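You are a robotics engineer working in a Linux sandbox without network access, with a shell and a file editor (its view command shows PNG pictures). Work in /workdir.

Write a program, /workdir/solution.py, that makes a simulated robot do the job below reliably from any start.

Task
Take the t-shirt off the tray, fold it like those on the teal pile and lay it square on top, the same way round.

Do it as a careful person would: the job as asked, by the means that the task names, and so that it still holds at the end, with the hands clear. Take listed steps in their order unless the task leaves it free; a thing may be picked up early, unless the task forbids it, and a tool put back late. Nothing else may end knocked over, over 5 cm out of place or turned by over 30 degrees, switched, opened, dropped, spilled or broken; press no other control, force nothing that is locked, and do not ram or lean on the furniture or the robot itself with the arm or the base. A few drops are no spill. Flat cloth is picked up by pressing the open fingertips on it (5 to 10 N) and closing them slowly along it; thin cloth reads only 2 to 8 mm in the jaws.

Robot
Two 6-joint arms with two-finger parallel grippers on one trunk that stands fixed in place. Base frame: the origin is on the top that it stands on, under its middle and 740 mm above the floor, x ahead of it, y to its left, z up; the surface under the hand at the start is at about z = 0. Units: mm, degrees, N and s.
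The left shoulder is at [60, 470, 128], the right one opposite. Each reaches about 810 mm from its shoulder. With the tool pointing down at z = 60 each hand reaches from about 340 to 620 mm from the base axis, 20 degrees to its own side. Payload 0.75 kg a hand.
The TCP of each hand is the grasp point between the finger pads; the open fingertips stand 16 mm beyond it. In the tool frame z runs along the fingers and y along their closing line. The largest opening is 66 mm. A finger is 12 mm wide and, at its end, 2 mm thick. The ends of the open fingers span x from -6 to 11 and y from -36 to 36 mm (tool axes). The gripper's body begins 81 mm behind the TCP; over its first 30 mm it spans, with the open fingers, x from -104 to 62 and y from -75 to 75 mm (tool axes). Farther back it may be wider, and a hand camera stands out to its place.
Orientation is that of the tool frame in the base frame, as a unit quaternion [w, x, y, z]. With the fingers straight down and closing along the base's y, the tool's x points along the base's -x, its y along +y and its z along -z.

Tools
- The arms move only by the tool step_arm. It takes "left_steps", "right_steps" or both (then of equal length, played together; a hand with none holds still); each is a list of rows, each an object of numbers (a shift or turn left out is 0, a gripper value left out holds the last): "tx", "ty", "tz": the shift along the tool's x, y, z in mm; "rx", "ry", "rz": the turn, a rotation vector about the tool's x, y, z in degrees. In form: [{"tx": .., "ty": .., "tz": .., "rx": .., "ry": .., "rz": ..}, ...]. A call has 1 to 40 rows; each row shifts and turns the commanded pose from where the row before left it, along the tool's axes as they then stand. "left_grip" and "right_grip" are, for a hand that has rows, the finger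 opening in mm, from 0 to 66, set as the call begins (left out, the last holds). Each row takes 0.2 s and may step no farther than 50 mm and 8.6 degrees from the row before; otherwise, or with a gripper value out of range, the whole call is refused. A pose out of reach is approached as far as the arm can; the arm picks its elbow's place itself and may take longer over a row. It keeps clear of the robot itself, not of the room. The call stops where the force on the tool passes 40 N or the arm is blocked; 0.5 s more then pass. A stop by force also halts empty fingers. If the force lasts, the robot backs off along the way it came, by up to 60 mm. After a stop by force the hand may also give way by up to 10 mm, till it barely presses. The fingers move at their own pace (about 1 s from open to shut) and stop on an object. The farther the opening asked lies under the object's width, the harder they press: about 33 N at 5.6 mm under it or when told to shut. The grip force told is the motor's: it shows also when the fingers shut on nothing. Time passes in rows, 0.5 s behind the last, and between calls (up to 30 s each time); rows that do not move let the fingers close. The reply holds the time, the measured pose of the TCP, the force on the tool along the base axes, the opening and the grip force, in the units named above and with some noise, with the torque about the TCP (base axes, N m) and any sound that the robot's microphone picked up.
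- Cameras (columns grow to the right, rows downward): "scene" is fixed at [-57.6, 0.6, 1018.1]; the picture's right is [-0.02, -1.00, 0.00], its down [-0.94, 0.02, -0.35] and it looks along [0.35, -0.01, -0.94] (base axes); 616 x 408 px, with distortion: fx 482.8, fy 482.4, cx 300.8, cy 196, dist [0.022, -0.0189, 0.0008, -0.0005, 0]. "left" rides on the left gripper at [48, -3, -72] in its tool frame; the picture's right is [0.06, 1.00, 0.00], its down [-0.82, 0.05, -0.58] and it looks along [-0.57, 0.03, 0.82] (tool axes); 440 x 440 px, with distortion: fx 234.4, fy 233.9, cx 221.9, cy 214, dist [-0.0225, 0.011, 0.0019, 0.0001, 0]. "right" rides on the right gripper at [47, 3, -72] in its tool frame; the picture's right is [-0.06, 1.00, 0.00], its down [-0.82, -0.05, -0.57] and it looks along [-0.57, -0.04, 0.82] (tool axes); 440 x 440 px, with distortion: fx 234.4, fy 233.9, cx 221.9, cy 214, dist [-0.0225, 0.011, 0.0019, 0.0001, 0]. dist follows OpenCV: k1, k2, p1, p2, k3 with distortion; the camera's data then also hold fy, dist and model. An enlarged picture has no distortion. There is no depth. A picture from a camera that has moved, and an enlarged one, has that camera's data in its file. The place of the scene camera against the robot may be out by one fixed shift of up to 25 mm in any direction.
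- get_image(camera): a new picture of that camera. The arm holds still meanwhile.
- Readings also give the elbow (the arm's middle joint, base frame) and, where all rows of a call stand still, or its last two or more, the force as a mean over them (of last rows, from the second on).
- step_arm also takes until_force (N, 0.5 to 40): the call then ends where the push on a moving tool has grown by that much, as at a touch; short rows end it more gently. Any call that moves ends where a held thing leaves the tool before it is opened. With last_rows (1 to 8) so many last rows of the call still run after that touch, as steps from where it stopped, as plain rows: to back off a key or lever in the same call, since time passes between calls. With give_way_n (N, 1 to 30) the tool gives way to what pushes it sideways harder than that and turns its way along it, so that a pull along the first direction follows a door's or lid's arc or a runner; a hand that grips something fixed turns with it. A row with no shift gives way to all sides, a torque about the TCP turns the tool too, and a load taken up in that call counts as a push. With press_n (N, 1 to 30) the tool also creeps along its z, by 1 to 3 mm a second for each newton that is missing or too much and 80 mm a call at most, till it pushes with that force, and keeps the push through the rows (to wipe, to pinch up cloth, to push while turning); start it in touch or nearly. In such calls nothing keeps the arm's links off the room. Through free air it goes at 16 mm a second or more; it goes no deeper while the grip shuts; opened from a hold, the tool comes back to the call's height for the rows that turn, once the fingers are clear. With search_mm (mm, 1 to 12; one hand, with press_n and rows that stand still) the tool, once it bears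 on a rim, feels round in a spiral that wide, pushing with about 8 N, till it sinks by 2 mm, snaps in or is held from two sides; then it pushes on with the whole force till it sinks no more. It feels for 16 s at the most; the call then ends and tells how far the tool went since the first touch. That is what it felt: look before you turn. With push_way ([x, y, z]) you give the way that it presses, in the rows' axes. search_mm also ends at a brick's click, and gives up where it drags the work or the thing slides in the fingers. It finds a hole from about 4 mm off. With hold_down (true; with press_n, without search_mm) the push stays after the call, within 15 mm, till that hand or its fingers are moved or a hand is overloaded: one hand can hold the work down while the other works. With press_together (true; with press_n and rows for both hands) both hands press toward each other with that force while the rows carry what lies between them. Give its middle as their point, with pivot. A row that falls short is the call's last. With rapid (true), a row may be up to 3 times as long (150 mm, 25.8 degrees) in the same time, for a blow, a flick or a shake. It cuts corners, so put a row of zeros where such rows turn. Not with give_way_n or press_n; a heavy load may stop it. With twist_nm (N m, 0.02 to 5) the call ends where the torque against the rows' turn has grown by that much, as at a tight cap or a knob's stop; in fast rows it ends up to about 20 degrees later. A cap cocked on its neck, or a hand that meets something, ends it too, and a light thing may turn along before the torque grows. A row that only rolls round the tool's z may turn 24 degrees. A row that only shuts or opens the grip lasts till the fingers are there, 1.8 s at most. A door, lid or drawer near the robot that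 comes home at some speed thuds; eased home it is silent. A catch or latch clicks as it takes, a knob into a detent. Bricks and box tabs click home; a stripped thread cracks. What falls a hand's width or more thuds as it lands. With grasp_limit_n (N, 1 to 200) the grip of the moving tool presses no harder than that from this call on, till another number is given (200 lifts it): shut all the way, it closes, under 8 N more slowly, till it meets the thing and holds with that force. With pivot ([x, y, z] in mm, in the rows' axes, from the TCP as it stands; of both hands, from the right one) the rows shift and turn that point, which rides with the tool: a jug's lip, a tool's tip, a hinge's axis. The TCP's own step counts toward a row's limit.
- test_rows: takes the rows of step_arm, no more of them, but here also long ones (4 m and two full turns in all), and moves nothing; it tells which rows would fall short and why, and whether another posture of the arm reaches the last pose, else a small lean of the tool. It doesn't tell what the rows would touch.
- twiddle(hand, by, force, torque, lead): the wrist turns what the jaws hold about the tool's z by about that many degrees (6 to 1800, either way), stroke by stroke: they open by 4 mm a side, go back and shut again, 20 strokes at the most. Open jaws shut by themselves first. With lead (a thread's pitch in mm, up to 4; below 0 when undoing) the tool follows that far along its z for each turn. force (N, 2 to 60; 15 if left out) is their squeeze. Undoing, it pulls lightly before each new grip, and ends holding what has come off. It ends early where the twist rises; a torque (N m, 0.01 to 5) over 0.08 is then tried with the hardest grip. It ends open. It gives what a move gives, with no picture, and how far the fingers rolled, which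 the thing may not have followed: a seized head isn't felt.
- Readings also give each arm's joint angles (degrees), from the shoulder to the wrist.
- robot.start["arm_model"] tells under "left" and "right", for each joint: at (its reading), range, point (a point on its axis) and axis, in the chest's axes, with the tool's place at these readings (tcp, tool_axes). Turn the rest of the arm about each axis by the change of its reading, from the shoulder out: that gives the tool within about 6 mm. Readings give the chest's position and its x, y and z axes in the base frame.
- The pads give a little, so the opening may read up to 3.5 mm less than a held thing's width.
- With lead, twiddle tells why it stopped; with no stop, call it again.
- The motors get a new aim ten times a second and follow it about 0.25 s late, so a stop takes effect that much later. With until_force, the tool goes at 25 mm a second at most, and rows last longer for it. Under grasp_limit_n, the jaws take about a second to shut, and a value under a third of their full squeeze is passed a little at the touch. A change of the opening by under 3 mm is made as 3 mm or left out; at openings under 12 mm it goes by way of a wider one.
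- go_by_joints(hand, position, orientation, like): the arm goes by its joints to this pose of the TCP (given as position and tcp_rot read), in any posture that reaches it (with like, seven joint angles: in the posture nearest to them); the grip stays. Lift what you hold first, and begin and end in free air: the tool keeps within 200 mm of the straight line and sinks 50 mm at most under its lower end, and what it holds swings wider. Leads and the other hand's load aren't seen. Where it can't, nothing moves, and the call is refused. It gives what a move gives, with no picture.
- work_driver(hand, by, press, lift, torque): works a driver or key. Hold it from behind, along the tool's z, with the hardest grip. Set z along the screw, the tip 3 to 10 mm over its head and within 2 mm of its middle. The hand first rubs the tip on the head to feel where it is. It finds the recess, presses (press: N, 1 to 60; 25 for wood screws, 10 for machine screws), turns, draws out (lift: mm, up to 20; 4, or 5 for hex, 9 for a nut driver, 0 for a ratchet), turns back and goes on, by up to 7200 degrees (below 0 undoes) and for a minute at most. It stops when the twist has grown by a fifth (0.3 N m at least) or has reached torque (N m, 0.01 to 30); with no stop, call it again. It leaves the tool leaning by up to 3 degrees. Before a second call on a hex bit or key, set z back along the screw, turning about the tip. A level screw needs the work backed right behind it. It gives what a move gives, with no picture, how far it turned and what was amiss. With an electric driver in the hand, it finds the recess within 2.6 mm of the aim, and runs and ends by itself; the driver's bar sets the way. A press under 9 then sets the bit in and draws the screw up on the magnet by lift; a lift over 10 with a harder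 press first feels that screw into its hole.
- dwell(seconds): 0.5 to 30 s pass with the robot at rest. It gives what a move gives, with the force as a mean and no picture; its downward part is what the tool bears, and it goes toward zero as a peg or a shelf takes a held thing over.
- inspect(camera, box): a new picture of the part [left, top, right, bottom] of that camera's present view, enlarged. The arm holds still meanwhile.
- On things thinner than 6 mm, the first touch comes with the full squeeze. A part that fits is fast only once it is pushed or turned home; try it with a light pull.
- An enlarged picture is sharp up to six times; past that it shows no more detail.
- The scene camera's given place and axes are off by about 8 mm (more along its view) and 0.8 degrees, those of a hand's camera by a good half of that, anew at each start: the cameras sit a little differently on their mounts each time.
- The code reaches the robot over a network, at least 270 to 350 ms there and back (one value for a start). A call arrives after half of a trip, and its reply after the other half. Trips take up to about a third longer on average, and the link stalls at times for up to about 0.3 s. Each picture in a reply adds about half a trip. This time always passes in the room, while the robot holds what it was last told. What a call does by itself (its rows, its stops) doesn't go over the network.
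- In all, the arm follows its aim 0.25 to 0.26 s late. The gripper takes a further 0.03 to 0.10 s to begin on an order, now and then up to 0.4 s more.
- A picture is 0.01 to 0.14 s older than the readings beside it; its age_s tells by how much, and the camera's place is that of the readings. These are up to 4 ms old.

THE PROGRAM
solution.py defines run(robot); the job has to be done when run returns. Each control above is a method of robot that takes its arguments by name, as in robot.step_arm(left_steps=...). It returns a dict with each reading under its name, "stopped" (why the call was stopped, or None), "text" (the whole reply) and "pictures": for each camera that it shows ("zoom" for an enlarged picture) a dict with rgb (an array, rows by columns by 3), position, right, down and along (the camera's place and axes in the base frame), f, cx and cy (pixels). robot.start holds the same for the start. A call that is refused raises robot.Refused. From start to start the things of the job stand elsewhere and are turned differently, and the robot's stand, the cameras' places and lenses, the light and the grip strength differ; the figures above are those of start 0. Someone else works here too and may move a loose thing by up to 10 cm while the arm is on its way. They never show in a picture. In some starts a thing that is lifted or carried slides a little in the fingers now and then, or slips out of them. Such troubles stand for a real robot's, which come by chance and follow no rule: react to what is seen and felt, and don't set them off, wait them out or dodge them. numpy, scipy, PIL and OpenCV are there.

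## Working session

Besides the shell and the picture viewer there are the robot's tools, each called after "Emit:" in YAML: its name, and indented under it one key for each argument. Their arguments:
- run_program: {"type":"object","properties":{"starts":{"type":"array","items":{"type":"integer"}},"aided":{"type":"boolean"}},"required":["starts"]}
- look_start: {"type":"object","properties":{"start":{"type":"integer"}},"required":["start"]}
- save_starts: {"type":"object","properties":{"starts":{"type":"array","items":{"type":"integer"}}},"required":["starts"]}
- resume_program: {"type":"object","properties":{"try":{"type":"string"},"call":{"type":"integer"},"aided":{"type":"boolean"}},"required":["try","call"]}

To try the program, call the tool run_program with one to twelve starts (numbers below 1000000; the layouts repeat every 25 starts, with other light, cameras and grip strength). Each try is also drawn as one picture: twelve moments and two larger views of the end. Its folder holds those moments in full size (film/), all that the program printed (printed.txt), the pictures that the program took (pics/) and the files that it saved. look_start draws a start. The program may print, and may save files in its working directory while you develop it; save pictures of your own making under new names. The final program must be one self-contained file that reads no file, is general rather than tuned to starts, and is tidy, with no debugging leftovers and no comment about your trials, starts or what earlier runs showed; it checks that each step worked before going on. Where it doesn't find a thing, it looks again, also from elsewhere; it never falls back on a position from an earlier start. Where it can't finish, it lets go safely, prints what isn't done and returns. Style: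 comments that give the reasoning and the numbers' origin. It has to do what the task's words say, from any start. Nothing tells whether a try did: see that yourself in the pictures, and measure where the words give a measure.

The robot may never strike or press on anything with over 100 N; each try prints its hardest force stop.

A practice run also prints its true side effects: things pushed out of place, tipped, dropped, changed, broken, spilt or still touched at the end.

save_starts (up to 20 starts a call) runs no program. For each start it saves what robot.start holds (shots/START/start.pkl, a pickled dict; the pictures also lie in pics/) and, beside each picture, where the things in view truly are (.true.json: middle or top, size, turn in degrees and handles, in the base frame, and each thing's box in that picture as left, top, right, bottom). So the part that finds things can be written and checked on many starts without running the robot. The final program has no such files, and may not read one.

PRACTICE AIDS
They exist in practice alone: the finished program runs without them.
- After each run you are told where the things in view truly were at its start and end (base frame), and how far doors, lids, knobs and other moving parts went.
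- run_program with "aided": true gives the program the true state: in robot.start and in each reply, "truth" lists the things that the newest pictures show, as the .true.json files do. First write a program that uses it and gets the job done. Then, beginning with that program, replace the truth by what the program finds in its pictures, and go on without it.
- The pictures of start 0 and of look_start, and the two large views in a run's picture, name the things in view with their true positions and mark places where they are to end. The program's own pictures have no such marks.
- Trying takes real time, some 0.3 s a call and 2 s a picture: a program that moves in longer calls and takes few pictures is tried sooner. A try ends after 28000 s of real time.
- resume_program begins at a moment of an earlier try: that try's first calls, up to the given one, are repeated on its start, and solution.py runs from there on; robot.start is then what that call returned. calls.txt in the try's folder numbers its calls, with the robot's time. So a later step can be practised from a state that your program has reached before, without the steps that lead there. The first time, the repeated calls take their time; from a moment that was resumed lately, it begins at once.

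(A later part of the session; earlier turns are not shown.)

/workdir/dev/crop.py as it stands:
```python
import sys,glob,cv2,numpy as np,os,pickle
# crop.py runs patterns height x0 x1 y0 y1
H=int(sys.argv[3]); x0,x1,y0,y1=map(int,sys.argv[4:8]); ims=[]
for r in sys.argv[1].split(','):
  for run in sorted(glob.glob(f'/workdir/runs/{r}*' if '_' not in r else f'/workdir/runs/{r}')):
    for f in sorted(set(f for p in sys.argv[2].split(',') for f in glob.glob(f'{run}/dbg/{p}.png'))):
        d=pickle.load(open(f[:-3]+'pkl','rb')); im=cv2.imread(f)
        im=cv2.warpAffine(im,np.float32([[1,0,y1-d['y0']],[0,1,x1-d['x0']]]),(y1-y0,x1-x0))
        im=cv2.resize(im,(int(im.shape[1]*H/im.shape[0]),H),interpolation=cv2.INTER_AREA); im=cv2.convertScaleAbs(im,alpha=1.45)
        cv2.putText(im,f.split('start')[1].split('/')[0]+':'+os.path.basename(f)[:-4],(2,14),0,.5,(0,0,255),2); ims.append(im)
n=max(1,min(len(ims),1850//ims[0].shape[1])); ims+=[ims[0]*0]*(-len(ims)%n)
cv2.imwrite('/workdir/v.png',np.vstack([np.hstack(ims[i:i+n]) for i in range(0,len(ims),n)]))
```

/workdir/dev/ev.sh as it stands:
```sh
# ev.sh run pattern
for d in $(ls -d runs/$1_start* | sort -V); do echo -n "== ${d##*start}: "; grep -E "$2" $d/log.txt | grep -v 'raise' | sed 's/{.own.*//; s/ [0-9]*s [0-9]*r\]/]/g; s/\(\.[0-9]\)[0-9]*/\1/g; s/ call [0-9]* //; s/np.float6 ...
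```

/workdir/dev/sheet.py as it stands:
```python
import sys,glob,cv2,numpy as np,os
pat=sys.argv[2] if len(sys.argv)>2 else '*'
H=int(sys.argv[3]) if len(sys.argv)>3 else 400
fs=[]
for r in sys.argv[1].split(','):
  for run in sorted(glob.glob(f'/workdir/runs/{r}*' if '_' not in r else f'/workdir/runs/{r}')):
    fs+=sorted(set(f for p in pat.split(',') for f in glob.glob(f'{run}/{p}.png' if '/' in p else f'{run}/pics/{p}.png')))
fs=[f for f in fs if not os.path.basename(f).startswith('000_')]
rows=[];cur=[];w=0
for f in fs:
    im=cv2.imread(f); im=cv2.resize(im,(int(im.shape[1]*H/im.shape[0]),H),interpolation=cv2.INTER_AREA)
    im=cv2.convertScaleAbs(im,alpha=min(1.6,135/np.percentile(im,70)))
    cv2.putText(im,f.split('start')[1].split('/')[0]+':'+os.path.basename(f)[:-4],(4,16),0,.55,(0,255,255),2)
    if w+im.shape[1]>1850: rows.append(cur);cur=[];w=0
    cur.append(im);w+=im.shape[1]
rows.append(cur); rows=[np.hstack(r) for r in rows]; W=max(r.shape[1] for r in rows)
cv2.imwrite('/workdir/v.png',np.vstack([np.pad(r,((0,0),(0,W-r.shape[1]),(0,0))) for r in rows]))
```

```bash
cd /workdir; cat dev/job.py
```

```text
from shape import *

V = {}
PARK = {h: ([300.0, SIDE[h] * 540, 240.0], tool(0)) for h in HANDS}
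MIDDLE = -55.0
PILE_LENGTH, PILE_WIDTH, PILE_TOP = 244.0, 215.0, 41.0
TRAY_ASIDE = Frame([365, -490], 0)


def pair(x, y, z, half, tilt=25.0, forward=0.0, **more):
    return {h: ([x, y + SIDE[h] * half, z], tool(-SIDE[h] * 90, tilt, forward)) for h in HANDS} | more


def rectangle(view, mask):
    box = view.xy(cv2.boxPoints(cv2.minAreaRect(view.px(view.outline(mask)).astype(np.float32))))
    a, b = sorted((box[1] - box[0], box[2] - box[1]), key=lambda edge: abs(edge[1]))
    frame = Frame(box.mean(0), wrap(heading(a), 180))
    frame.size, frame.box = np.linalg.norm([a, b], axis=1), box
    return frame


def solid(mask):
    return ndimage.binary_fill_holes(largest(ndimage.binary_closing(ndimage.binary_opening(mask, np.ones((3, 3))), np.ones((5, 5)))))


def inside(view, mask, point, margin):
    points = view.points(ndimage.distance_transform_edt(mask) >= margin)
    return points[np.argmin(np.linalg.norm(points - point, axis=1))]


def extent(uv, axis, where, band=8):
    """Least and greatest value along one axis, in a band across the other."""
    values = uv[np.abs(uv[:, 1 - axis] - where) < band, axis]
    if not len(values):
        raise Trouble("the shirt is not where it should lie")
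    return np.array([values.min(), values.max()])


class Job(Rig):
    pile = None
    floor = 10.0

    def park(self, hands=HANDS, **k):
        self.move({h: (at(self.tip(h), max(self.tip(h)[2], 120)), None) for h in hands}, {h: PARK[h] for h in hands}, **k)

    def cloth(self, view):
        uv = np.abs(self.pile.uv(np.stack([view.x, view.y], -1)))
        return solid(view.teal & ((uv[..., 0] > PILE_LENGTH / 2 + 40) | (uv[..., 1] > PILE_WIDTH / 2 + 15)))

    def printed(self, view, mask):
        inner = ndimage.binary_erosion(mask, iterations=8)
        return inner & (view.soft[..., 0] > 0.8 * view.soft[..., 1]) & (view.soft[..., 0] > 1.8 * np.median(view.soft[mask][:, 0]))

    def press(self, hands, force, shift=None, rows=6, toward=None, **more):
        if toward is not None:
            more["push_way"] = (self.aim[hands[0]][1].T @ toward).tolist()
        self.move({h: (self.tip(h) + (at(shift[h], 0) if shift else 0), None) for h in hands} | {"rows": rows}, press_n=force, **more)

    def touch(self, hands, force, **more):
        for rows in (8, 5, 5, 5, 5, 5):
            before = {h: self.read(h)[0] for h in hands}
            self.press(hands, force, rows=rows, **more)
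            if all(dist(self.read(h)[0], before[h]) < 5 or self.now[h + "_contact_force"][2] > 7 for h in hands):
                return

    def close_on_cloth(self, hands, force=5):
        self.touch(hands, force)
        self.press(hands, force, grip={h: 0 for h in hands})
        for h in hands:
            self.adopt(h)
        self.check(hands)

    def tauten(self, hands, force, rows):
        self.check()
        for h in hands:
            before = self.read(h)[0]
            self.press([h], force, rows=rows, toward=[0, SIDE[h], 0])
            crept = (self.read(h)[0] - before) * [0, 1, 0]
            self.aim[h], self.goal[h] = ((p + crept, rot) for p, rot in (self.aim[h], self.goal[h]))
        self.check()
        half = dist(self.tip("left"), self.tip("right")) / 2
        note("half", half)
        return half

    def check(self, hands=HANDS):
        if any(self.gap(h) < 0.8 for h in hands):
            raise Trouble("no cloth in the fingers")

    def approach(self, poses, opening, floor=0.0, hover=75.0):
        self.move({h: (at(self.tip(h), max(self.tip(h)[2], hover)), None) for h in poses},
                  {h: (at(xy, hover), rot) for h, (xy, rot) in poses.items()},
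                  {h: (at(xy, floor + 16) - 8 * rot[:, 2] * [1, 1, 0], rot) for h, (xy, rot) in poses.items()} | {"step": 20},
                  grip={h: opening for h in poses})

    def pinch(self, spots, opening=44, floor=0.0, tilt=0.0, hover=75.0):
        poses = {h: (xy, pinch_pose(h, xy, yaw, tilt)) for h, (xy, yaw) in spots.items()}
        if any(rot is None for _, rot in poses.values()):
            raise Trouble("out of reach")
        self.approach(poses, opening, floor, hover)
        self.close_on_cloth(spots)

    def release(self, hands=HANDS, opening=40):
        self.move({"rows": 2}, grip={h: opening for h in hands})

    def set_down(self):
        holding = [h for h in HANDS if 0.8 < self.gap(h) < 15]
        empty = [h for h in HANDS if h not in holding]
        if empty:
            self.release(empty)
            self.park(empty)
        if holding and max(self.tip(h)[2] for h in holding) > 90:
            z = max(self.tip(h)[2] for h in holding)
            if len(holding) == 2:
                half = min(dist(self.tip("left"), self.tip("right")) / 2 - 15, 200)
                self.move(pair(400, MIDDLE, z, max(half, 75)), pair(200, MIDDLE, 70, max(half, 75)))
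            else:
                h, = holding
                rot = tool(-SIDE[h] * 50)
                self.move({h: ([330, -SIDE[h] * 30, z], rot)}, {h: ([300, SIDE[h] * 200, 70], rot)})
        if holding:
            self.release(holding)
            self.park(holding)

    def find_tray(self):
        view = self.look((40, 560), (-450, 90), z=20)
        r, g, b = np.moveaxis(view.soft, 2, 0)
        wood = np.median(view.soft[(r > 1.25 * b) & view.seen], 0)
        grey = (b / r > 1.22 * wood[2] / wood[0]) & (b > 0.9 * wood[2]) & view.seen
        mask = largest(ndimage.binary_opening(ndimage.binary_fill_holes(grey | view.teal) & (view.x < 515), np.ones((9, 9))))
        tray = rectangle(view, mask)
        show("tray", view, lines=[tray.box])
        note("tray", tray.origin, tray.angle, tray.size)
        return tray

    def slide_tray(self, start, *stops):
        def rim(frame, z):
            return at(frame.xy(0, 3 - self.tray.size[1] / 2), z), tool(frame.angle)
        self.move({"right": rim(start, 90)}, {"right": rim(start, 12), "step": 25}, grip={"right": 40})
        self.move(grip={"right": 0})
        self.move(*[{"right": rim(s, 15)} for s in stops], step=30)
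        self.move(grip={"right": 30})
        self.move({"right": rim(stops[-1], 120)})

    def relay(self, floor):
        view = self.look()
        mask = self.cloth(view)
        centre = inside(view, mask, view.points(mask).mean(0) - [15, 0], 25)
        show("heap", view, centre)
        hand = "left" if centre[1] > 100 else "right"
        self.pinch({hand: (centre, -SIDE[hand] * 50)}, opening=60, floor=floor, hover=120)
        rot = self.goal[hand][1]
        self.move({hand: (at(centre, 420), rot)}, {hand: ([420, 90, 380], None)}, {hand: ([420, 90, 300], None)},
                  {hand: ([150, 160, 60], None)})
        self.move(grip={hand: 50})
        self.park([hand])

    def far_end(self, view, mask, direction):
        pts = view.points(mask)
        along = pts @ direction
        end = pts[along > along.max() - 4].mean(0)
        near = pts[np.linalg.norm(pts - end, axis=1) < 45]
        inward = unit(near.mean(0) - end)
        return end + 16 * inward, heading(inward)

    def shake_out(self, spot):
        self.pinch({"left": spot})
        rot, length = tool(-50), 535
        self.move({"left": (at(self.tip("left"), 150), None)}, {"left": ([320, 130, length + 25], rot)}, {"rows": 2},
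                  {"left": ([320, 100, length - 20], rot)}, {"left": ([320, 200, length - 130], rot)}, {"left": ([320, 400, length - 330], rot)})
        self.check(["left"])
        view = self.look()
        mask = self.cloth(view)
        spot = self.far_end(view, mask, np.array([0, -1]))
        show("line", view, spot[0])
        self.pinch({"right": spot})

        def spread(x, z, half):
            return {h: ([x, SIDE[h] * half, z], tool(-SIDE[h] * 65)) for h in HANDS}

        def stretch(x, z):
            self.move({h: (at(self.tip(h), max(self.tip(h)[2], 110)), None) for h in HANDS}, spread(x, z, 220))
            return self.tauten(HANDS, 3, 12) if V["taut"] else 243

        half = stretch(420, 400)
        self.move(spread(430, 360, half), spread(170, 100, half), spread(150, 34, half))
        self.check()
        view = self.look()
        mask = self.cloth(view)
        hem = Outline(view, mask).fit(BOTTOM, 8)
        note("diag", hem.score)
        if hem.score > 0.66:
            show("diag", view, lines=[hem.xy(POINTS[SIDES == 1])])
        else:
            points = view.points(mask)
            far = mask & (view.x > max(points[:, 0].max() - 130, 250))
            ends = {h: self.far_end(view, far, way(SIDE[h] * 42)) for h in HANDS}
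            hand = min(HANDS, key=lambda h: np.sum(np.linalg.norm(points - ends[h][0] + 16 * way(ends[h][1]), axis=1) < 50))
            spot = ends[hand]
            show("diag", view, spot[0])
            self.release([hand], 50)
            self.pinch({hand: spot})
            half = stretch(250, 450)
            self.move(spread(125, 430, half), spread(125, 375, half), spread(210, 270, half), spread(440, 70, half), spread(505, 32, half))
        self.release()
        self.park()

    def lay_out(self, view, mask, hem):
        depth, inset, opening = V["hem"]
        corners = sorted((hem.xy(LENGTH - depth, s * (HALF - inset)) for s in (1, -1)), key=lambda p: -p[1])
        corners = [inside(view, mask, p, depth - 2) for p in corners]
        self.pinch({h: (p, hem.angle + 90) for h, p in zip(HANDS, corners)}, opening=opening, tilt=15)
        half = dist(*corners) / 2 + (-4 if V["taut"] else 4)
        self.move({h: (at(self.tip(h), 100), None) for h in HANDS}, pair(350, MIDDLE, 300, half), pair(380, MIDDLE, 540, half))
        half = self.tauten(["right"], 2, 12) if V["taut"] else half
        end = 78 + depth
        self.move(pair(530, MIDDLE, 505, half), pair(555, MIDDLE, 420, half), pair(480, MIDDLE, 240, half), pair(330, MIDDLE, 85, half, forward=10),
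                  pair(end + 35, MIDDLE, 42, half, forward=V["lean"]), pair(end, MIDDLE, 28, half, forward=V["lean"], step=20))
        self.check()
        self.release(opening=opening + 8)
        self.move(pair(end - 12, MIDDLE, 70, half, forward=V["lean"], step=20))
        self.park()

    def study(self):
        view = self.look(tiles=2)
        mask = self.cloth(view)
        outline = Outline(view, mask)
        return view, mask, outline.fit(TOP + ("sleeve", "waist", "hip"), 8), outline.fit(BOTTOM, 8)

    def lies_ready(self, view, mask, shirt, slack):
        if mask.sum() < 150000 or abs(wrap(shirt.angle - 180)) > 10 or abs(shirt.origin[0] - 555) > 35 or abs(shirt.origin[1] - MIDDLE) > 50:
            return False
        uv = shirt.uv(view.points(mask))
        ends = np.array([extent(uv, 0, v) for v in (-130, 0, 130)])
        widths = np.array([np.ptp(extent(uv, 1, u)) for u in (250, 350, 430)])
        note("ready?", ends.round().tolist(), widths)
        return ends[::2, 0].max() < 60 and ends[:, 1].min() > 465 - slack and np.ptp(ends[:, 1]) < 20 + slack and widths.min() > 335 - slack

    def flatten(self):
        troubles = lays = rakes = 0
        for turn_ in range(V.get("tries", 12)):
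            try:
                view, mask, shirt, hem = self.study()
                face_up = self.printed(view, mask).sum() > 500
                note("flatten", mask.sum(), "shirt", np.round([shirt.score, *shirt.origin, shirt.angle], 2).tolist(), "hem",
                     np.round([hem.score, hem.angle], 2).tolist(), "print", self.printed(view, mask).sum())
                show("state", view, lines=[f.xy(POINTS[SIDES == s]) for f in (shirt if mask.sum() > 150000 else hem,) for s in (1, -1)])
                if not face_up and self.lies_ready(view, mask, shirt, 2 * turn_):
                    sleeves = shirt.uv(view.points(mask))[:, 1]
                    curled = [h for h in HANDS if (-SIDE[h] * sleeves).max() < 240]
                    if not curled or rakes >= 2:
                        return view, mask, shirt
                    rakes += 1
                    self.smooth_sleeves(shirt, curled)
                elif troubles >= 2:
                    troubles = lays = 0
                    self.relay(0)
                elif hem.score > 0.57:
                    wrong_way = (mask.sum() > 150000 or face_up) and face_up == (abs(wrap(hem.angle)) > 90)
                    s = 1 if face_up else -1
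                    corner = inside(view, mask, hem.xy(LENGTH, s * HALF), 12)
                    if (wrong_way or lays >= 2) and dist(corner, SHOULDER["left"][:2]) < 715:
                        lays = 0
                        self.shake_out((corner, hem.angle + s * 45))
                    else:
                        self.lay_out(view, mask, hem)
                        lays, rakes = lays + 1, 0
                else:
                    lays = 0
                    ends = [self.far_end(view, mask, way(angle)) for angle in (-15, 40, 90, 140)]
                    self.shake_out(next((e for e in ends if dist(e[0], SHOULDER["left"][:2]) < 700), ends[2]))
                troubles = 0
            except Trouble as trouble:
                note("TROUBLE", trouble)
                troubles += 1
                self.set_down()
        raise Trouble("the shirt would not lie flat")

    def smooth_sleeves(self, shirt, curled):
        for h in curled:
            self.approach({g: (shirt.xy(138, -SIDE[g] * 130), tool(shirt.angle + SIDE[g] * 90, 0)) for g in HANDS}, 60)
            self.touch(HANDS, 1)
            self.press([OTHER[h]], 8, hold_down=True)
            self.press([h], 1, {h: -SIDE[h] * shirt.axes[1] * 112}, rows=10)
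            for g in HANDS:
                self.adopt(g)
        self.park()

    def fold_side(self, own, view, mask, shirt):
        s, cross = SIDE[own], OTHER[own]
        uv = shirt.uv(view.points(mask)) * [1, -s]
        sleeve = uv[(uv[:, 0] > 70) & (uv[:, 0] < 170)]
        tip = sleeve[sleeve[:, 1] > sleeve[:, 1].max() - 20].mean(0)
        end = extent(uv, 0, 140, 15)[1]
        held = {own: tip, cross: np.array([end - 24, extent(uv, 1, end - 25)[1] - 10])}
        line = {own: 119.0, cross: 112.0}
        note("side", own, held)
        self.pinch({own: (shirt.xy(held[own] * [1, -s]), shirt.angle + 90), cross: (shirt.xy(held[cross] * [1, -s]), s * 115)}, opening=34, tilt=30)
        floor = {h: min(self.tip(h)[2], 12) for h in HANDS}

        def arc(share, beyond=0.0, up=0.0):
            leg = {}
            for h, (u, v) in held.items():
                radius = v - line[h]
                xy = shirt.xy(u, -s * (line[h] + radius * np.cos(np.pi * share) - beyond))
                z = floor[h] + 10 + up + 14 * share + 0.75 * radius * np.sin(np.pi * share)
                leg[h] = at(xy, z), tool(-s * 90, 30 * (1 - share)) if h == own else tool(s * (115 + 15 * share), 30)
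            return leg

        self.move(*[arc(share) for share in np.linspace(0, 1, 7)[1:]], step=25)
        self.check()
        self.release(opening=30)
        if V["sweep"]:
            self.move({own: arc(1, 45)[own]}, step=15)
        self.park()

    def survey_pile(self, z=PILE_TOP):
        cams = []
        for x, tilt in ((190, 8), (250, 30)):
            self.move({"left": ([x, 570, 300], tool(15, tilt))}, {"rows": 2}, grip={"left": 66})
            cams.append(self.hand_picture("left"))
        view = View(cams, z, (60, 620), (330, 850), self.white)
        pile = rectangle(view, solid(view.teal))
        show("survey", view, lines=[pile.box])
        note("pile", pile.origin, pile.angle, pile.size)
        return pile

    def push_pile(self, goal):
        pile = self.pile
        s = np.sign(goal[1] - pile.origin[1])
        rot = tool(pile.angle + s * 90, 25)
        start, touch = pile.xy(0, -s * (PILE_WIDTH / 2 + 45)), pile.xy(0, -s * (PILE_WIDTH / 2 + 2))
        behind = goal + touch - pile.origin
        self.approach({"left": (start, rot)}, 66, hover=170)
        self.touch(["left"], 2, toward=-UP)
        self.press(["left"], 2, {"left": behind - start}, rows=int(dist(start, behind) / 15), toward=-UP)
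        self.adopt("left")
        self.move({"left": (at(behind - [0, s * 30], 30), rot)}, {"left": (at(behind - [0, s * 45], 170), rot)})
        self.pile = Frame(goal, pile.angle)

    def locate_pile(self):
        x, y = self.pile.origin
        view = self.look((x - 190, x + 190), (y - 120, y + 170), z=PILE_TOP - 4)
        found = rectangle(view, solid(view.teal))
        self.pile = Frame(found.xy((found.size - [PILE_LENGTH - 8, PILE_WIDTH]) / 2), found.angle)
        show("pile", view, self.pile.origin, lines=[found.box])
        note("pile here", self.pile.origin, self.pile.angle, found.size)

    def halve(self, view, mask, shirt):
        uv = shirt.uv(view.points(mask))
        note("strip", [extent(uv, 1, u).round().tolist() for u in (60, 150, 250, 350, 440)])
        at_hem, at_top = extent(uv, 1, 440).mean(), extent(uv, 1, 80).mean()
        half, line = 70, 266
        held = {h: extent(uv, 0, at_hem - SIDE[h] * half)[1] - 16 for h in HANDS}
        note("hem", held)
        self.pinch({h: (shirt.xy(held[h], at_hem - SIDE[h] * half), shirt.angle + 90) for h in HANDS}, opening=36, tilt=33)
        floor = {h: min(self.tip(h)[2], 12) for h in HANDS}

        def arc(share, beyond=0.0, up=0.0):
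            leg = {}
            for h in HANDS:
                radius = held[h] - line
                xy = shirt.xy(line + radius * np.cos(np.pi * share) - beyond, at_hem + (at_top - at_hem) * share - SIDE[h] * (half + 3 * share))
                leg[h] = at(xy, floor[h] + 10 + up + 16 * share + 0.8 * radius * np.sin(np.pi * share)), tool(shirt.angle + SIDE[h] * 90, 33)
            return leg

        self.move(*[arc(share) for share in np.linspace(0, 1, 9)[1:]], step=30)
        self.check()
        self.release(opening=30)
        self.move(arc(1, 40, 0), arc(1, 45, 60), step=15)
        self.park()

    def packet(self):
        view = self.look((180, 620), (MIDDLE - 200, MIDDLE + 200), z=12)
        mask = self.cloth(view)
        packet = rectangle(view, mask)
        show("packet", view, lines=[packet.box])
        note("packet", packet.origin, packet.angle, packet.size, "fill", mask.sum() / packet.size.prod())
        return packet, packet.uv(view.points(mask))

    def place(self, packet, uv):
        half, tilt = 72, 30
        pitch, opening, bite = V["scoop"]
        lower = opening / 2 * np.cos(np.radians(pitch))
        middle = extent(uv, 1, 50 - packet.size[0] / 2).mean()
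        poses = {}
        for h in HANDS:
            v = middle + SIDE[h] * half
            poses[h] = packet.xy(extent(uv, 0, v)[0] - 10 + lower, v), turn(UP * np.radians(packet.angle)) @ tool(-SIDE[h] * 90, tilt, pitch)
        self.approach(poses, opening, floor=opening / 2 * np.sin(np.radians(pitch)))
        self.touch(HANDS, 3)
        self.press(HANDS, 3, {h: packet.axes[0] * (10 + bite) for h in HANDS}, rows=5)
        self.press(HANDS, 3, grip={h: 0 for h in HANDS})
        for h in HANDS:
            self.adopt(h)
        self.check()
        x, y = (self.tip("left") + self.tip("right"))[:2] / 2
        self.move(pair(x + 15, y, 90, half + 2, tilt, pitch), pair(x + 70, y, 210, half + 2, tilt, pitch / 2), pair(x + 70, y, 330, half + 2, tilt), step=30)
        self.check()
        length = PILE_LENGTH - V["held"]

        def over(d, height, inward=tilt, **more):
            return {h: (at(self.pile.xy(d - PILE_LENGTH / 2, SIDE[h] * (half + 2)), self.floor + PILE_TOP + height),
                        tool(self.pile.angle - SIDE[h] * 90, inward + (8 if h == "right" else 0))) for h in HANDS} | more

        self.move(over(-40, length + 45), over(-40, length - 12), {"rows": 2}, step=25)
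        self.check()
        show("hang", self.look((60, 520), (0, 420), z=PILE_TOP))
        self.move(over(20, length - 50), over(75, length - 95), over(140, 70), over(length - 25, 32), over(length, 20), step=15)
        self.check()
        self.release(opening=34)
        self.move(over(length + 40, 22), over(length + 40, 80), step=15)
        self.park()
```

```bash
cd /workdir; bash dev/ev.sh 024 'TROUBLE|Error|ready|flatten' 130; python3 dev/sheet.py 024 'dbg/*state' 190
```

```text
== 0: [42] flatten 41466 shirt [0.1, 318.6, -43.6, 69.9] hem [0.4, -140.6] print 1779|[67] flatten 108200 shirt [0.3, 575.5, -212.2, 116.3] hem [0.6, 111.3] print 847|[92] flatten 113135 shirt [0.4, 247.0, -139.8, 40.7] hem [0.4, -166.0] print 3713|[118] flatten 127849 shirt [0.3, 673.1, 42.6, -176.0] hem [0.9, -176.9] print 0|[129] flatten 164524 shirt [0.5, 561.8, -32.0, 182.1] hem [0.9, -175.6] print 0|[129] ready? [[31.0, 477.0], [27.0, 471.0], [31.0, 466.0]] [350.8 347.8 349.4]|    view,mask,shirt=j.flatten(); j.shirt=shirt; dbg.save(j,'flat')|  File "/workdir/dev/job.py", line 276, in flatten|
== 1: [42] flatten 47077 shirt [0.2, 37.4, 154.0, 34.1] hem [0.4, 90.4] print 1376|[63] flatten 126262 shirt [0.3, 659.4, 22.2, -177.5] hem [0.8, -175.9] print 0|[73] flatten 165084 shirt [0.5, 555.4, -54.7, 180.0] hem [0.9, -181.5] print 0|[73] ready? [[29.0, 475.0], [25.0, 477.0], [29.0, 481.0]] [347. 345. 343.]|[85] flatten 160404 shirt [0.4, 545.6, -85.2, 175.5] hem [0.9, -182.7] print 0|[85] ready? [[35.0, 462.0], [18.0, 457.0], [20.0, 454.0]] [348.9 343.8 344.2]|[96] flatten 161820 shirt [0.5, 551.3, -71.1, 178.1] hem [0.8, -181.7] print 0|[96] ready? [[33.0, 466.0], [21.0, 460.0], [26.0, 467.0]] [347.6 343.7 344.5]|    view,mask,shirt=j.flatten(); j.shirt=shirt; dbg.save(j,'flat')|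  File "/workdir/dev/job.py", line 276, in flatten|
== 3: [42] flatten 48966 shirt [0.1, 375.7, 247.4, -96.6] hem [0.4, -53.3] print 1080|[63] flatten 130576 shirt [0.3, 685.6, 22.5, -177.1] hem [0.9, -175.5] print 0|[73] flatten 166438 shirt [0.5, 557.6, -49.6, 180.2] hem [0.8, -177.4] print 0|[73] ready? [[30.0, 477.0], [23.0, 474.0], [29.0, 469.0]] [349.1 345.1 344.1]|[81] flatten 165116 shirt [0.6, 553.3, -10.4, -176.7] hem [0.8, 181.6] print 0|[81] ready? [[28.0, 458.0], [23.0, 466.0], [34.0, 467.0]] [345.6 342.6 347. ]|[91] flatten 161566 shirt [0.5, 543.1, -19.1, -176.1] hem [0.8, 180.9] print 0|[91] ready? [[32.0, 454.0], [15.0, 465.0], [31.0, 467.0]] [345.4 343.6 342.8]|    view,mask,shirt=j.flatten(); j.shirt=shirt; dbg.save(j,'flat')|  File "/workdir/dev/job.py", line 276, in flatten|
== 7: [42] flatten 40955 shirt [0.1, 311.9, 211.8, -108.3] hem [0.3, 66.0] print 849|[67] flatten 103005 shirt [0.3, 576.3, -210.5, 116.3] hem [0.6, 113.7] print 833|[92] flatten 130751 shirt [0.4, 469.0, -243.5, 101.9] hem [0.7, 98.9] print 4533|[117] flatten 145468 shirt [0.5, 402.2, -264.2, 91.5] hem [0.6, 90.0] print 4927|[143] flatten 137611 shirt [0.3, 492.1, 210.2, -118.5] hem [0.6, 87.3] print 4276|[143] TROUBLE out of reach|    view,mask,shirt=j.flatten(); j.shirt=shirt; dbg.save(j,'flat')|  File "/workdir/dev/job.py", line 276, in flatten|
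== 9: [41] flatten 45540 shirt [0.1, 133.8, 78.6, 56.6] hem [0.4, 85.8] print 0|[66] flatten 126629 shirt [0.4, 658.8, 1.0, -176.1] hem [0.8, -173.2] print 0|[78] flatten 163809 shirt [0.5, 552.9, -50.4, 180.0] hem [0.8, 179.4] print 0|[78] ready? [[29.0, 472.0], [23.0, 471.0], [29.0, 475.0]] [346. 342. 342.]|[91] flatten 153885 shirt [0.4, 540.7, -49.6, 177.7] hem [0.8, -182.4] print 0|[91] ready? [[36.0, 453.0], [4.0, 447.0], [35.0, 453.0]] [339.9 341.8 340.8]|[103] flatten 158729 shirt [0.5, 541.5, -47.6, -179.1] hem [0.8, 179.8] print 0|[103] ready? [[36.0, 459.0], [15.0, 458.0], [29.0, 462.0]] [342.3 342.2 342.9]|    view,mask,shirt=j.flatten(); j.shirt=shirt; dbg.save(j,'flat')|  File "/workdir/dev/job.py", line 276, in flatten|
== 13: [41] flatten 48630 shirt [0.1, 139.3, 70.5, 56.6] hem [0.4, 86.6] print 292|[62] flatten 130714 shirt [0.3, 676.3, 32.4, -177.5] hem [0.8, -178.0] print 0|[73] flatten 169947 shirt [0.6, 553.0, -46.6, 180.7] hem [0.9, 182.4] print 0|[73] ready? [[31.0, 481.0], [16.0, 482.0], [25.0, 472.0]] [351.2 348.2 345.2]|[85] flatten 156859 shirt [0.4, 538.7, -51.1, 177.8] hem [0.9, -181.8] print 0|[85] ready? [[36.0, 454.0], [13.0, 453.0], [30.0, 454.0]] [343.8 344.8 347.5]|[96] flatten 164068 shirt [0.5, 541.0, -61.0, 179.1] hem [0.9, 181.9] print 0|[96] ready? [[39.0, 474.0], [12.0, 467.0], [28.0, 460.0]] [349.  345.3 348. ]|    view,mask,shirt=j.flatten(); j.shirt=shirt; dbg.save(j,'flat')|  File "/workdir/dev/job.py", line 276, in flatten|
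== 15: [41] flatten 42362 shirt [0.1, 128.0, 229.7, -81.1] hem [0.3, 70.5] print 73|[62] flatten 127427 shirt [0.3, 359.0, -159.2, 92.0] hem [0.8, 183.4] print 0|[72] flatten 164357 shirt [0.5, 552.6, -63.2, -180.1] hem [0.8, 180.1] print 0|[72] ready? [[31.0, 476.0], [21.0, 477.0], [28.0, 474.0]] [344. 341. 342.]|[85] flatten 159004 shirt [0.5, 545.1, -78.3, 176.4] hem [0.8, 175.9] print 0|[85] ready? [[43.0, 455.0], [18.0, 456.0], [28.0, 456.0]] [347.9 344.1 344.6]|[96] flatten 161044 shirt [0.5, 537.9, -38.4, -177.9] hem [0.8, 183.5] print 0|[96] ready? [[39.0, 467.0], [15.0, 463.0], [28.0, 461.0]] [342.6 339.7 347.2]|    view,mask,shirt=j.flatten(); j.shirt=shirt; dbg.save(j,'flat')|  File "/workdir/dev/job.py", line 276, in flatten|
== 18: [42] flatten 48611 shirt [0.2, 38.8, 181.0, 27.0] hem [0.4, 85.0] print 488|[67] flatten 104621 shirt [0.3, 586.3, -207.5, 119.4] hem [0.7, 114.7] print 675|[92] flatten 134616 shirt [0.4, 458.2, -232.0, 99.7] hem [0.7, 101.2] print 3989|[117] flatten 119529 shirt [0.4, 248.6, -157.6, 44.7] hem [0.3, -163.0] print 3671|[142] flatten 138251 shirt [0.4, 638.2, 10.2, 178.3] hem [0.9, 179.1] print 0|    view,mask,shirt=j.flatten(); j.shirt=shirt; dbg.save(j,'flat')|  File "/workdir/dev/job.py", line 276, in flatten|
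== 21: [42] flatten 40729 shirt [0.1, 422.0, 184.4, -122.7] hem [0.3, 80.1] print 237|[67] flatten 134015 shirt [0.4, 646.6, 0.4, -176.7] hem [0.9, -175.4] print 0|[78] flatten 167937 shirt [0.5, 554.9, -51.3, 179.8] hem [0.9, 182.6] print 0|[78] ready? [[31.0, 488.0], [29.0, 484.0], [30.0, 476.0]] [349.1 349.1 350.1]|[90] flatten 164680 shirt [0.5, 546.8, -80.8, 175.7] hem [0.9, 177.2] print 0|[90] ready? [[38.0, 469.0], [22.0, 461.0], [24.0, 464.0]] [352.8 352.9 351.2]|[102] flatten 164483 shirt [0.5, 546.6, -104.2, 172.7] hem [0.9, 175.4] print 0|[102] ready? [[38.0, 470.0], [21.0, 460.0], [29.0, 460.0]] [350.7 352.7 352.7]|
== 22: [41] flatten 49730 shirt [0.1, 141.6, 239.4, -70.6] hem [0.4, 83.0] print 414|[62] flatten 130260 shirt [0.3, 656.9, -4.6, -177.5] hem [0.9, -174.6] print 0|[72] flatten 172963 shirt [0.6, 551.7, -47.6, -179.3] hem [0.9, -178.8] print 0|[72] ready? [[31.0, 487.0], [16.0, 488.0], [27.0, 486.0]] [352.2 352.1 352.2]|[85] flatten 158760 shirt [0.5, 536.8, -50.3, 176.8] hem [0.9, 178.8] print 0|[85] ready? [[35.0, 461.0], [10.0, 458.0], [33.0, 454.0]] [342.3 350.3 352.9]|[95] flatten 167566 shirt [0.6, 545.8, -72.3, 177.5] hem [0.9, -179.9] print 0|[95] ready? [[40.0, 482.0], [15.0, 472.0], [27.0, 472.0]] [349.5 351.  352.9]|    view,mask,shirt=j.flatten(); j.shirt=shirt; dbg.save(j,'flat')|  File "/workdir/dev/job.py", line 276, in flatten|
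== 24: [42] flatten 48462 shirt [0.1, 327.4, -31.3, 77.2] hem [0.4, 130.2] print 1063|[63] flatten 131802 shirt [0.3, 668.5, 22.2, 179.7] hem [0.8, 180.8] print 0|[73] flatten 165011 shirt [0.6, 555.2, -41.7, -178.6] hem [0.9, -180.9] print 0|[73] ready? [[32.0, 458.0], [18.0, 466.0], [27.0, 469.0]] [351.3 348.4 352.2]|[83] flatten 159764 shirt [0.5, 525.8, -42.4, 182.1] hem [0.9, 179.3] print 0|[83] ready? [[33.0, 443.0], [17.0, 450.0], [29.0, 455.0]] [347.8 345.8 351.2]|[104] flatten 153711 shirt [0.5, 634.9, -2.1, 179.7] hem [0.9, 179.5] print 0|    view,mask,shirt=j.flatten(); j.shirt=shirt; dbg.save(j,'flat')|  File "/workdir/dev/job.py", line 276, in flatten|
== 28: [41] flatten 45255 shirt [0.1, 181.3, 24.7, 91.4] hem [0.3, -143.9] print 1051|[66] flatten 135706 shirt [0.4, 637.3, 8.2, -177.3] hem [0.8, -174.4] print 0|[77] flatten 168819 shirt [0.5, 568.0, -21.1, -176.0] hem [0.8, 183.6] print 0|[77] ready? [[29.0, 488.0], [33.0, 491.0], [39.0, 492.0]] [347.9 346.4 348.4]|[90] flatten 163318 shirt [0.4, 553.3, -66.4, 175.5] hem [0.9, 177.7] print 0|[90] ready? [[33.0, 462.0], [18.0, 457.0], [9.0, 453.0]] [346.5 346.6 348.1]|[102] flatten 165068 shirt [0.5, 558.5, -47.6, 180.5] hem [0.9, -176.1] print 0|[102] ready? [[33.0, 483.0], [24.0, 478.0], [25.0, 467.0]] [346.1 346.1 348.2]|    view,mask,shirt=j.flatten(); j.shirt=shirt; dbg.save(j,'flat')|  File "/workdir/dev/job.py", line 276, in flatten|
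```

View /workdir/v.png

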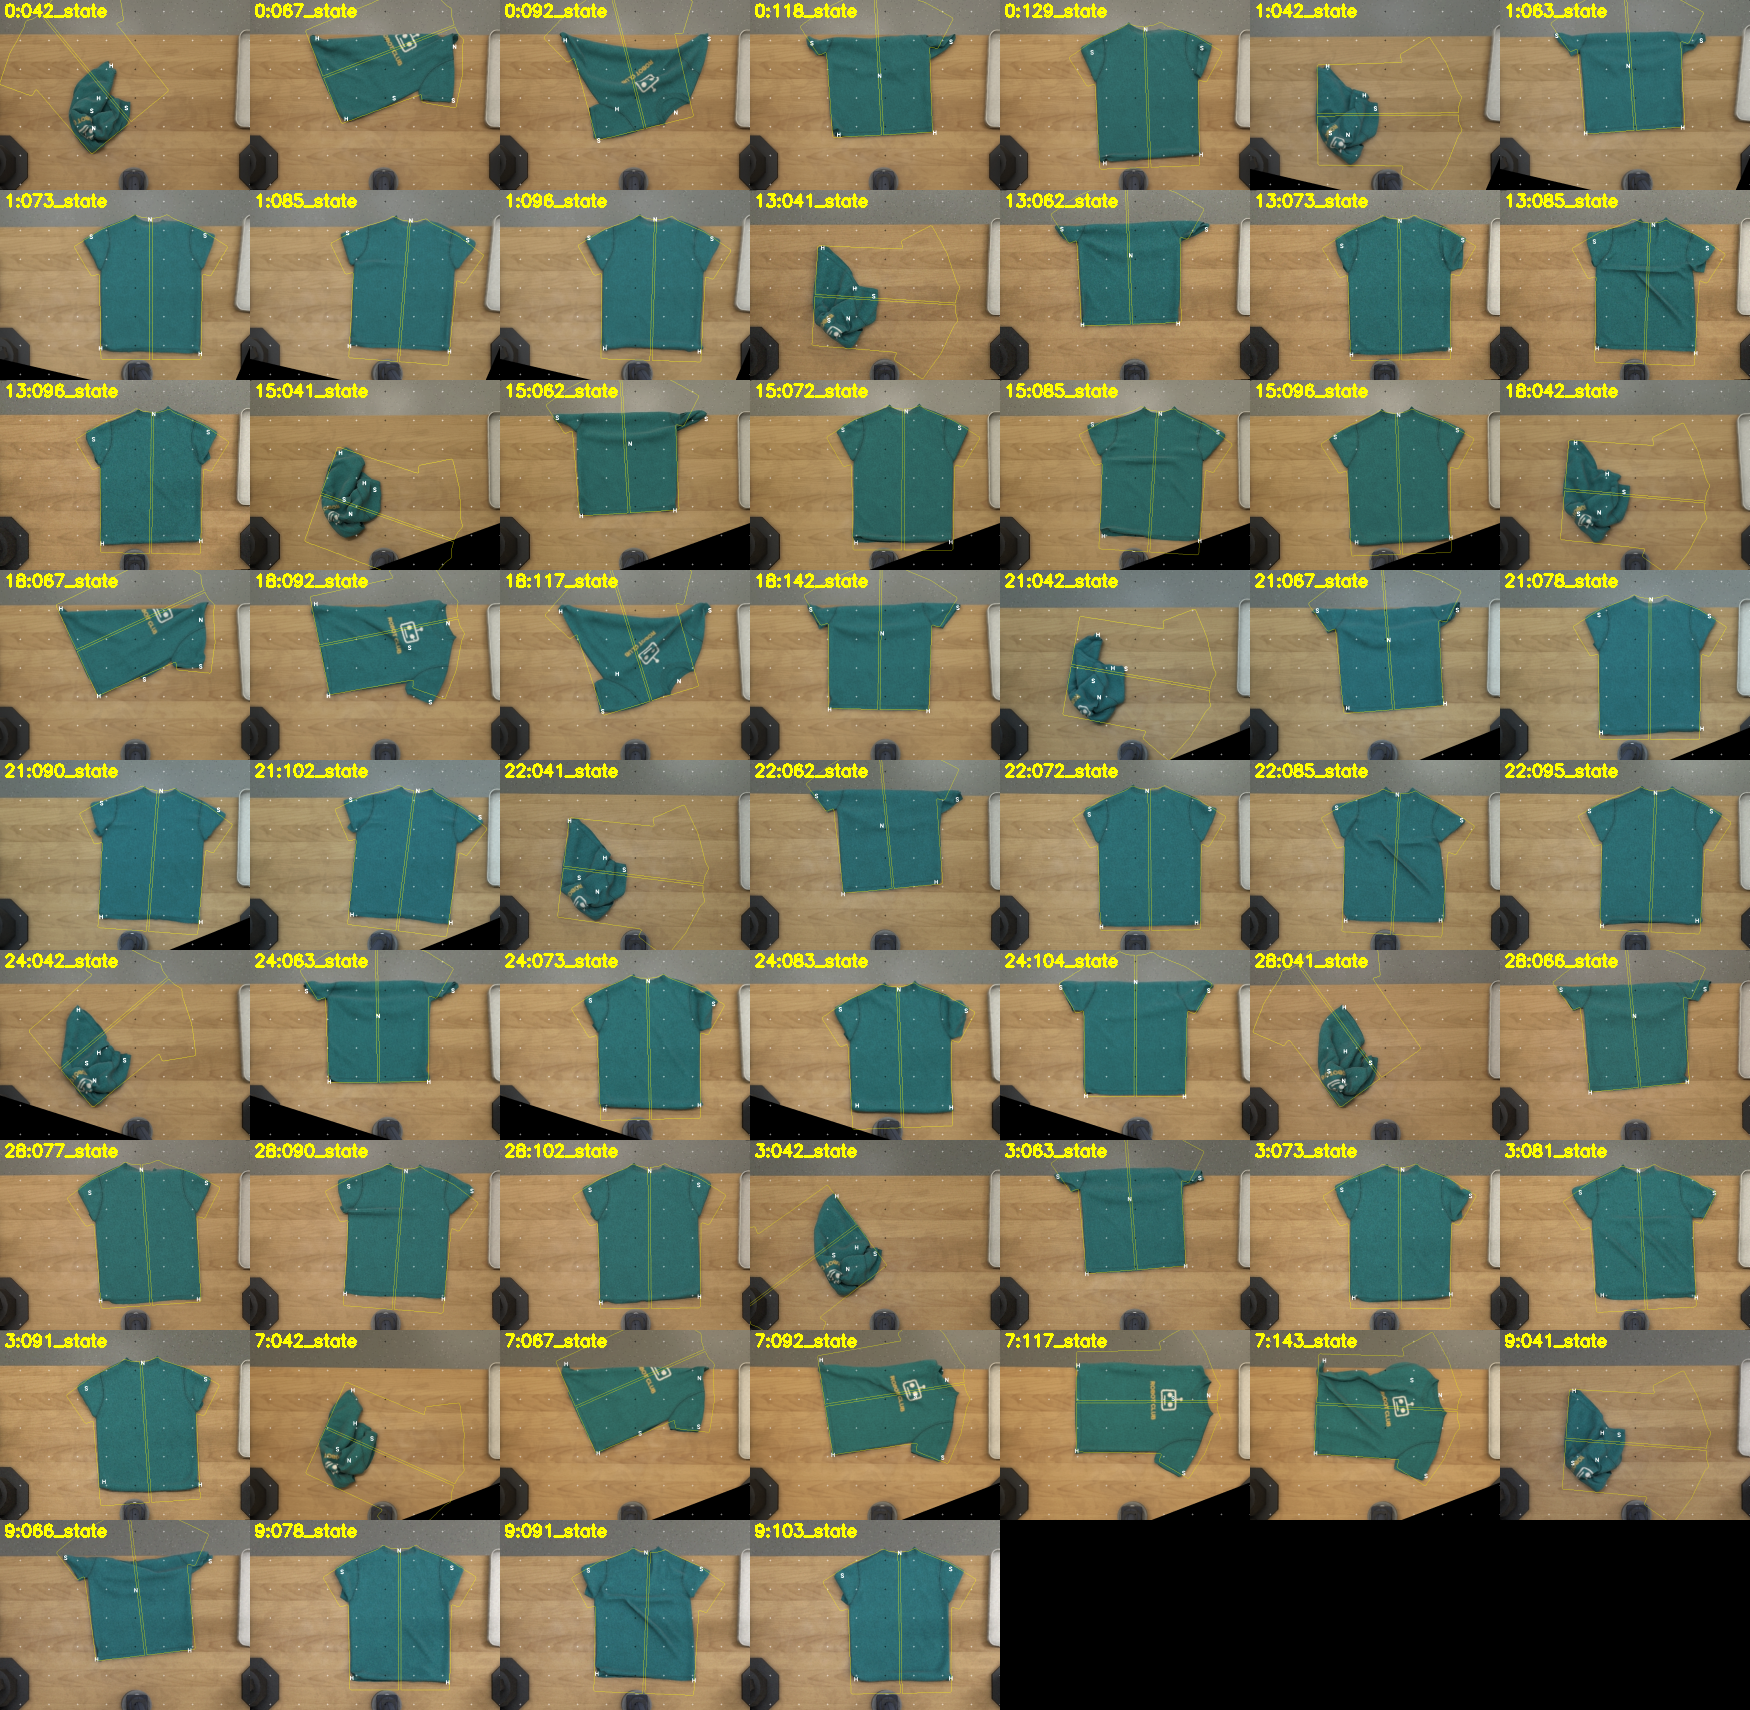

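```bash
cd /workdir; python3 dev/crop.py 024_start1,024_start13,024_start15,024_start21,024_start22,024_start24,024_start28,024_start9,024_start3 '07[2-8]_state' 520 20 600 -350 250; cp v.png v1.png; python3 dev/crop.py 024_start21 '102*state,*side,*packet,*placed,*hang,*pile' 430 20 600 -330 400; grep -v '^\[[^]]*\]    ' runs/024_start21/log.txt | tail -25 | cut -c1-330
```

```text
[62 139s 864r] half 235.75
[67 148s 930r] flatten 134015 shirt [0.45, 646.61, 0.44, -176.73] hem [0.93, -175.48] print 0
[72 172s 1075r] half 155.36104801420146
[78 186s 1157r] flatten 167937 shirt [0.58, 554.96, -51.37, 179.8] hem [0.94, 182.67] print 0
[78 186s 1157r] ready? [[31.0, 488.0], [29.0, 484.0], [30.0, 476.0]] [349.1 349.1 350.1]
[90 216s 1360r] flatten 164680 shirt [0.54, 546.87, -80.87, 175.72] hem [0.95, 177.29] print 0
[90 216s 1360r] ready? [[38.0, 469.0], [22.0, 461.0], [24.0, 464.0]] [352.8 352.9 351.2]
[102 246s 1533r] flatten 164483 shirt [0.57, 546.6, -104.24, 172.79] hem [0.95, 175.43] print 0
[102 246s 1533r] ready? [[38.0, 470.0], [21.0, 460.0], [29.0, 460.0]] [350.7 352.7 352.7]
[102 246s 1533r] CK flat call 102 {'own_corners': [[75, -228, 2], [103, 116, 2], [502, 120, 3], [441, -330, 2]], 'neck': [533, -113, -7], 'lies_open': 0.9, 'top_z': 19}
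[102 246s 1533r] side left {'left': array([ 90.7, 227.4]), 'right': array([447.7, 164.8])}
[110 276s 1665r] side right {'right': array([ 97.2, 233.2]), 'left': array([448. , 166.2])}
[119 311s 1867r] CK sides call 119 {'own_corners': [[75, -118, 15], [85, -9, 23], [452, -128, 10], [461, -80, 30]], 'neck': [530, -112, -6], 'lies_open': 0.48, 'top_z': 36}
[119 311s 1867r] strip [[-88.0, 96.0], [-92.0, 95.0], [-99.0, 100.0], [-99.0, 97.0], [-88.0, 86.0]]
[119 311s 1867r] hem {'left': np.float64(468.8300138694712), 'right': np.float64(454.4828093066144)}
[128 338s 1952r] packet [412.4 -81. ] -2.7851693037451355 [250.6 209.8] fill 0.8654217957485231
[128 338s 1952r] CK half call 128 {'own_corners': [[478, -114, 15], [493, -69, 7], [447, -123, 9], [457, -75, 26]], 'neck': [527, -107, -1], 'lies_open': 0.26, 'top_z': 44}
[135 362s 1969r] pile here [307.1 161.9] 1.6846860822504084 [240.4 215.6]
[135 362s 1969r] [([314.0, 162.0, 31.0], 92.0), ([305.0, 159.0, 10.0], 92.0)]
[135 362s 1969r] CK pile call 135 {'own_corners': [[478, -114, 15], [493, -69, 7], [447, -123, 9], [457, -75, 26]], 'neck': [527, -107, -1], 'lies_open': 0.26, 'top_z': 44}
[147 397s 2135r] [{'name': 'teal t-shirt', 'centre': [309.0, 154.0, 54.0], 'corners': [[431.0, 66.0, 59.0], [418.0, 263.0, 53.0], [174.0, 243.0, 40.0], [190.0, 44.0, 30.0]], 'top_z': 77.0, 'own_corners': [[230.0, 55.0, 42.0], [239.0, 212.0, 53.0], [238.0, 139.0, 59.0], [225.0, 138.0, 45.0]], 'lies_open': 0.3, 'neck': [184.0, 154
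[147 397s 2135r] CK placed call 147 {'own_corners': [[230, 55, 42], [239, 212, 53], [238, 139, 59], [225, 138, 45]], 'neck': [184, 154, 17], 'lies_open': 0.3, 'top_z': 77}
[158 428s 2213r] pile [289.6 568.1] 0.5616960805750466 [262.2 211.6]
[159 431s 2215r] CK back call 159 {'own_corners': [[228, 469, 42], [240, 625, 52], [236, 552, 58], [224, 552, 44]], 'neck': [184, 568, 15], 'lies_open': 0.29, 'top_z': 77}
[166 444s 2224r] tray [ 266.6 -163.7] 10.88553151519028 [333.1 264.7]
```

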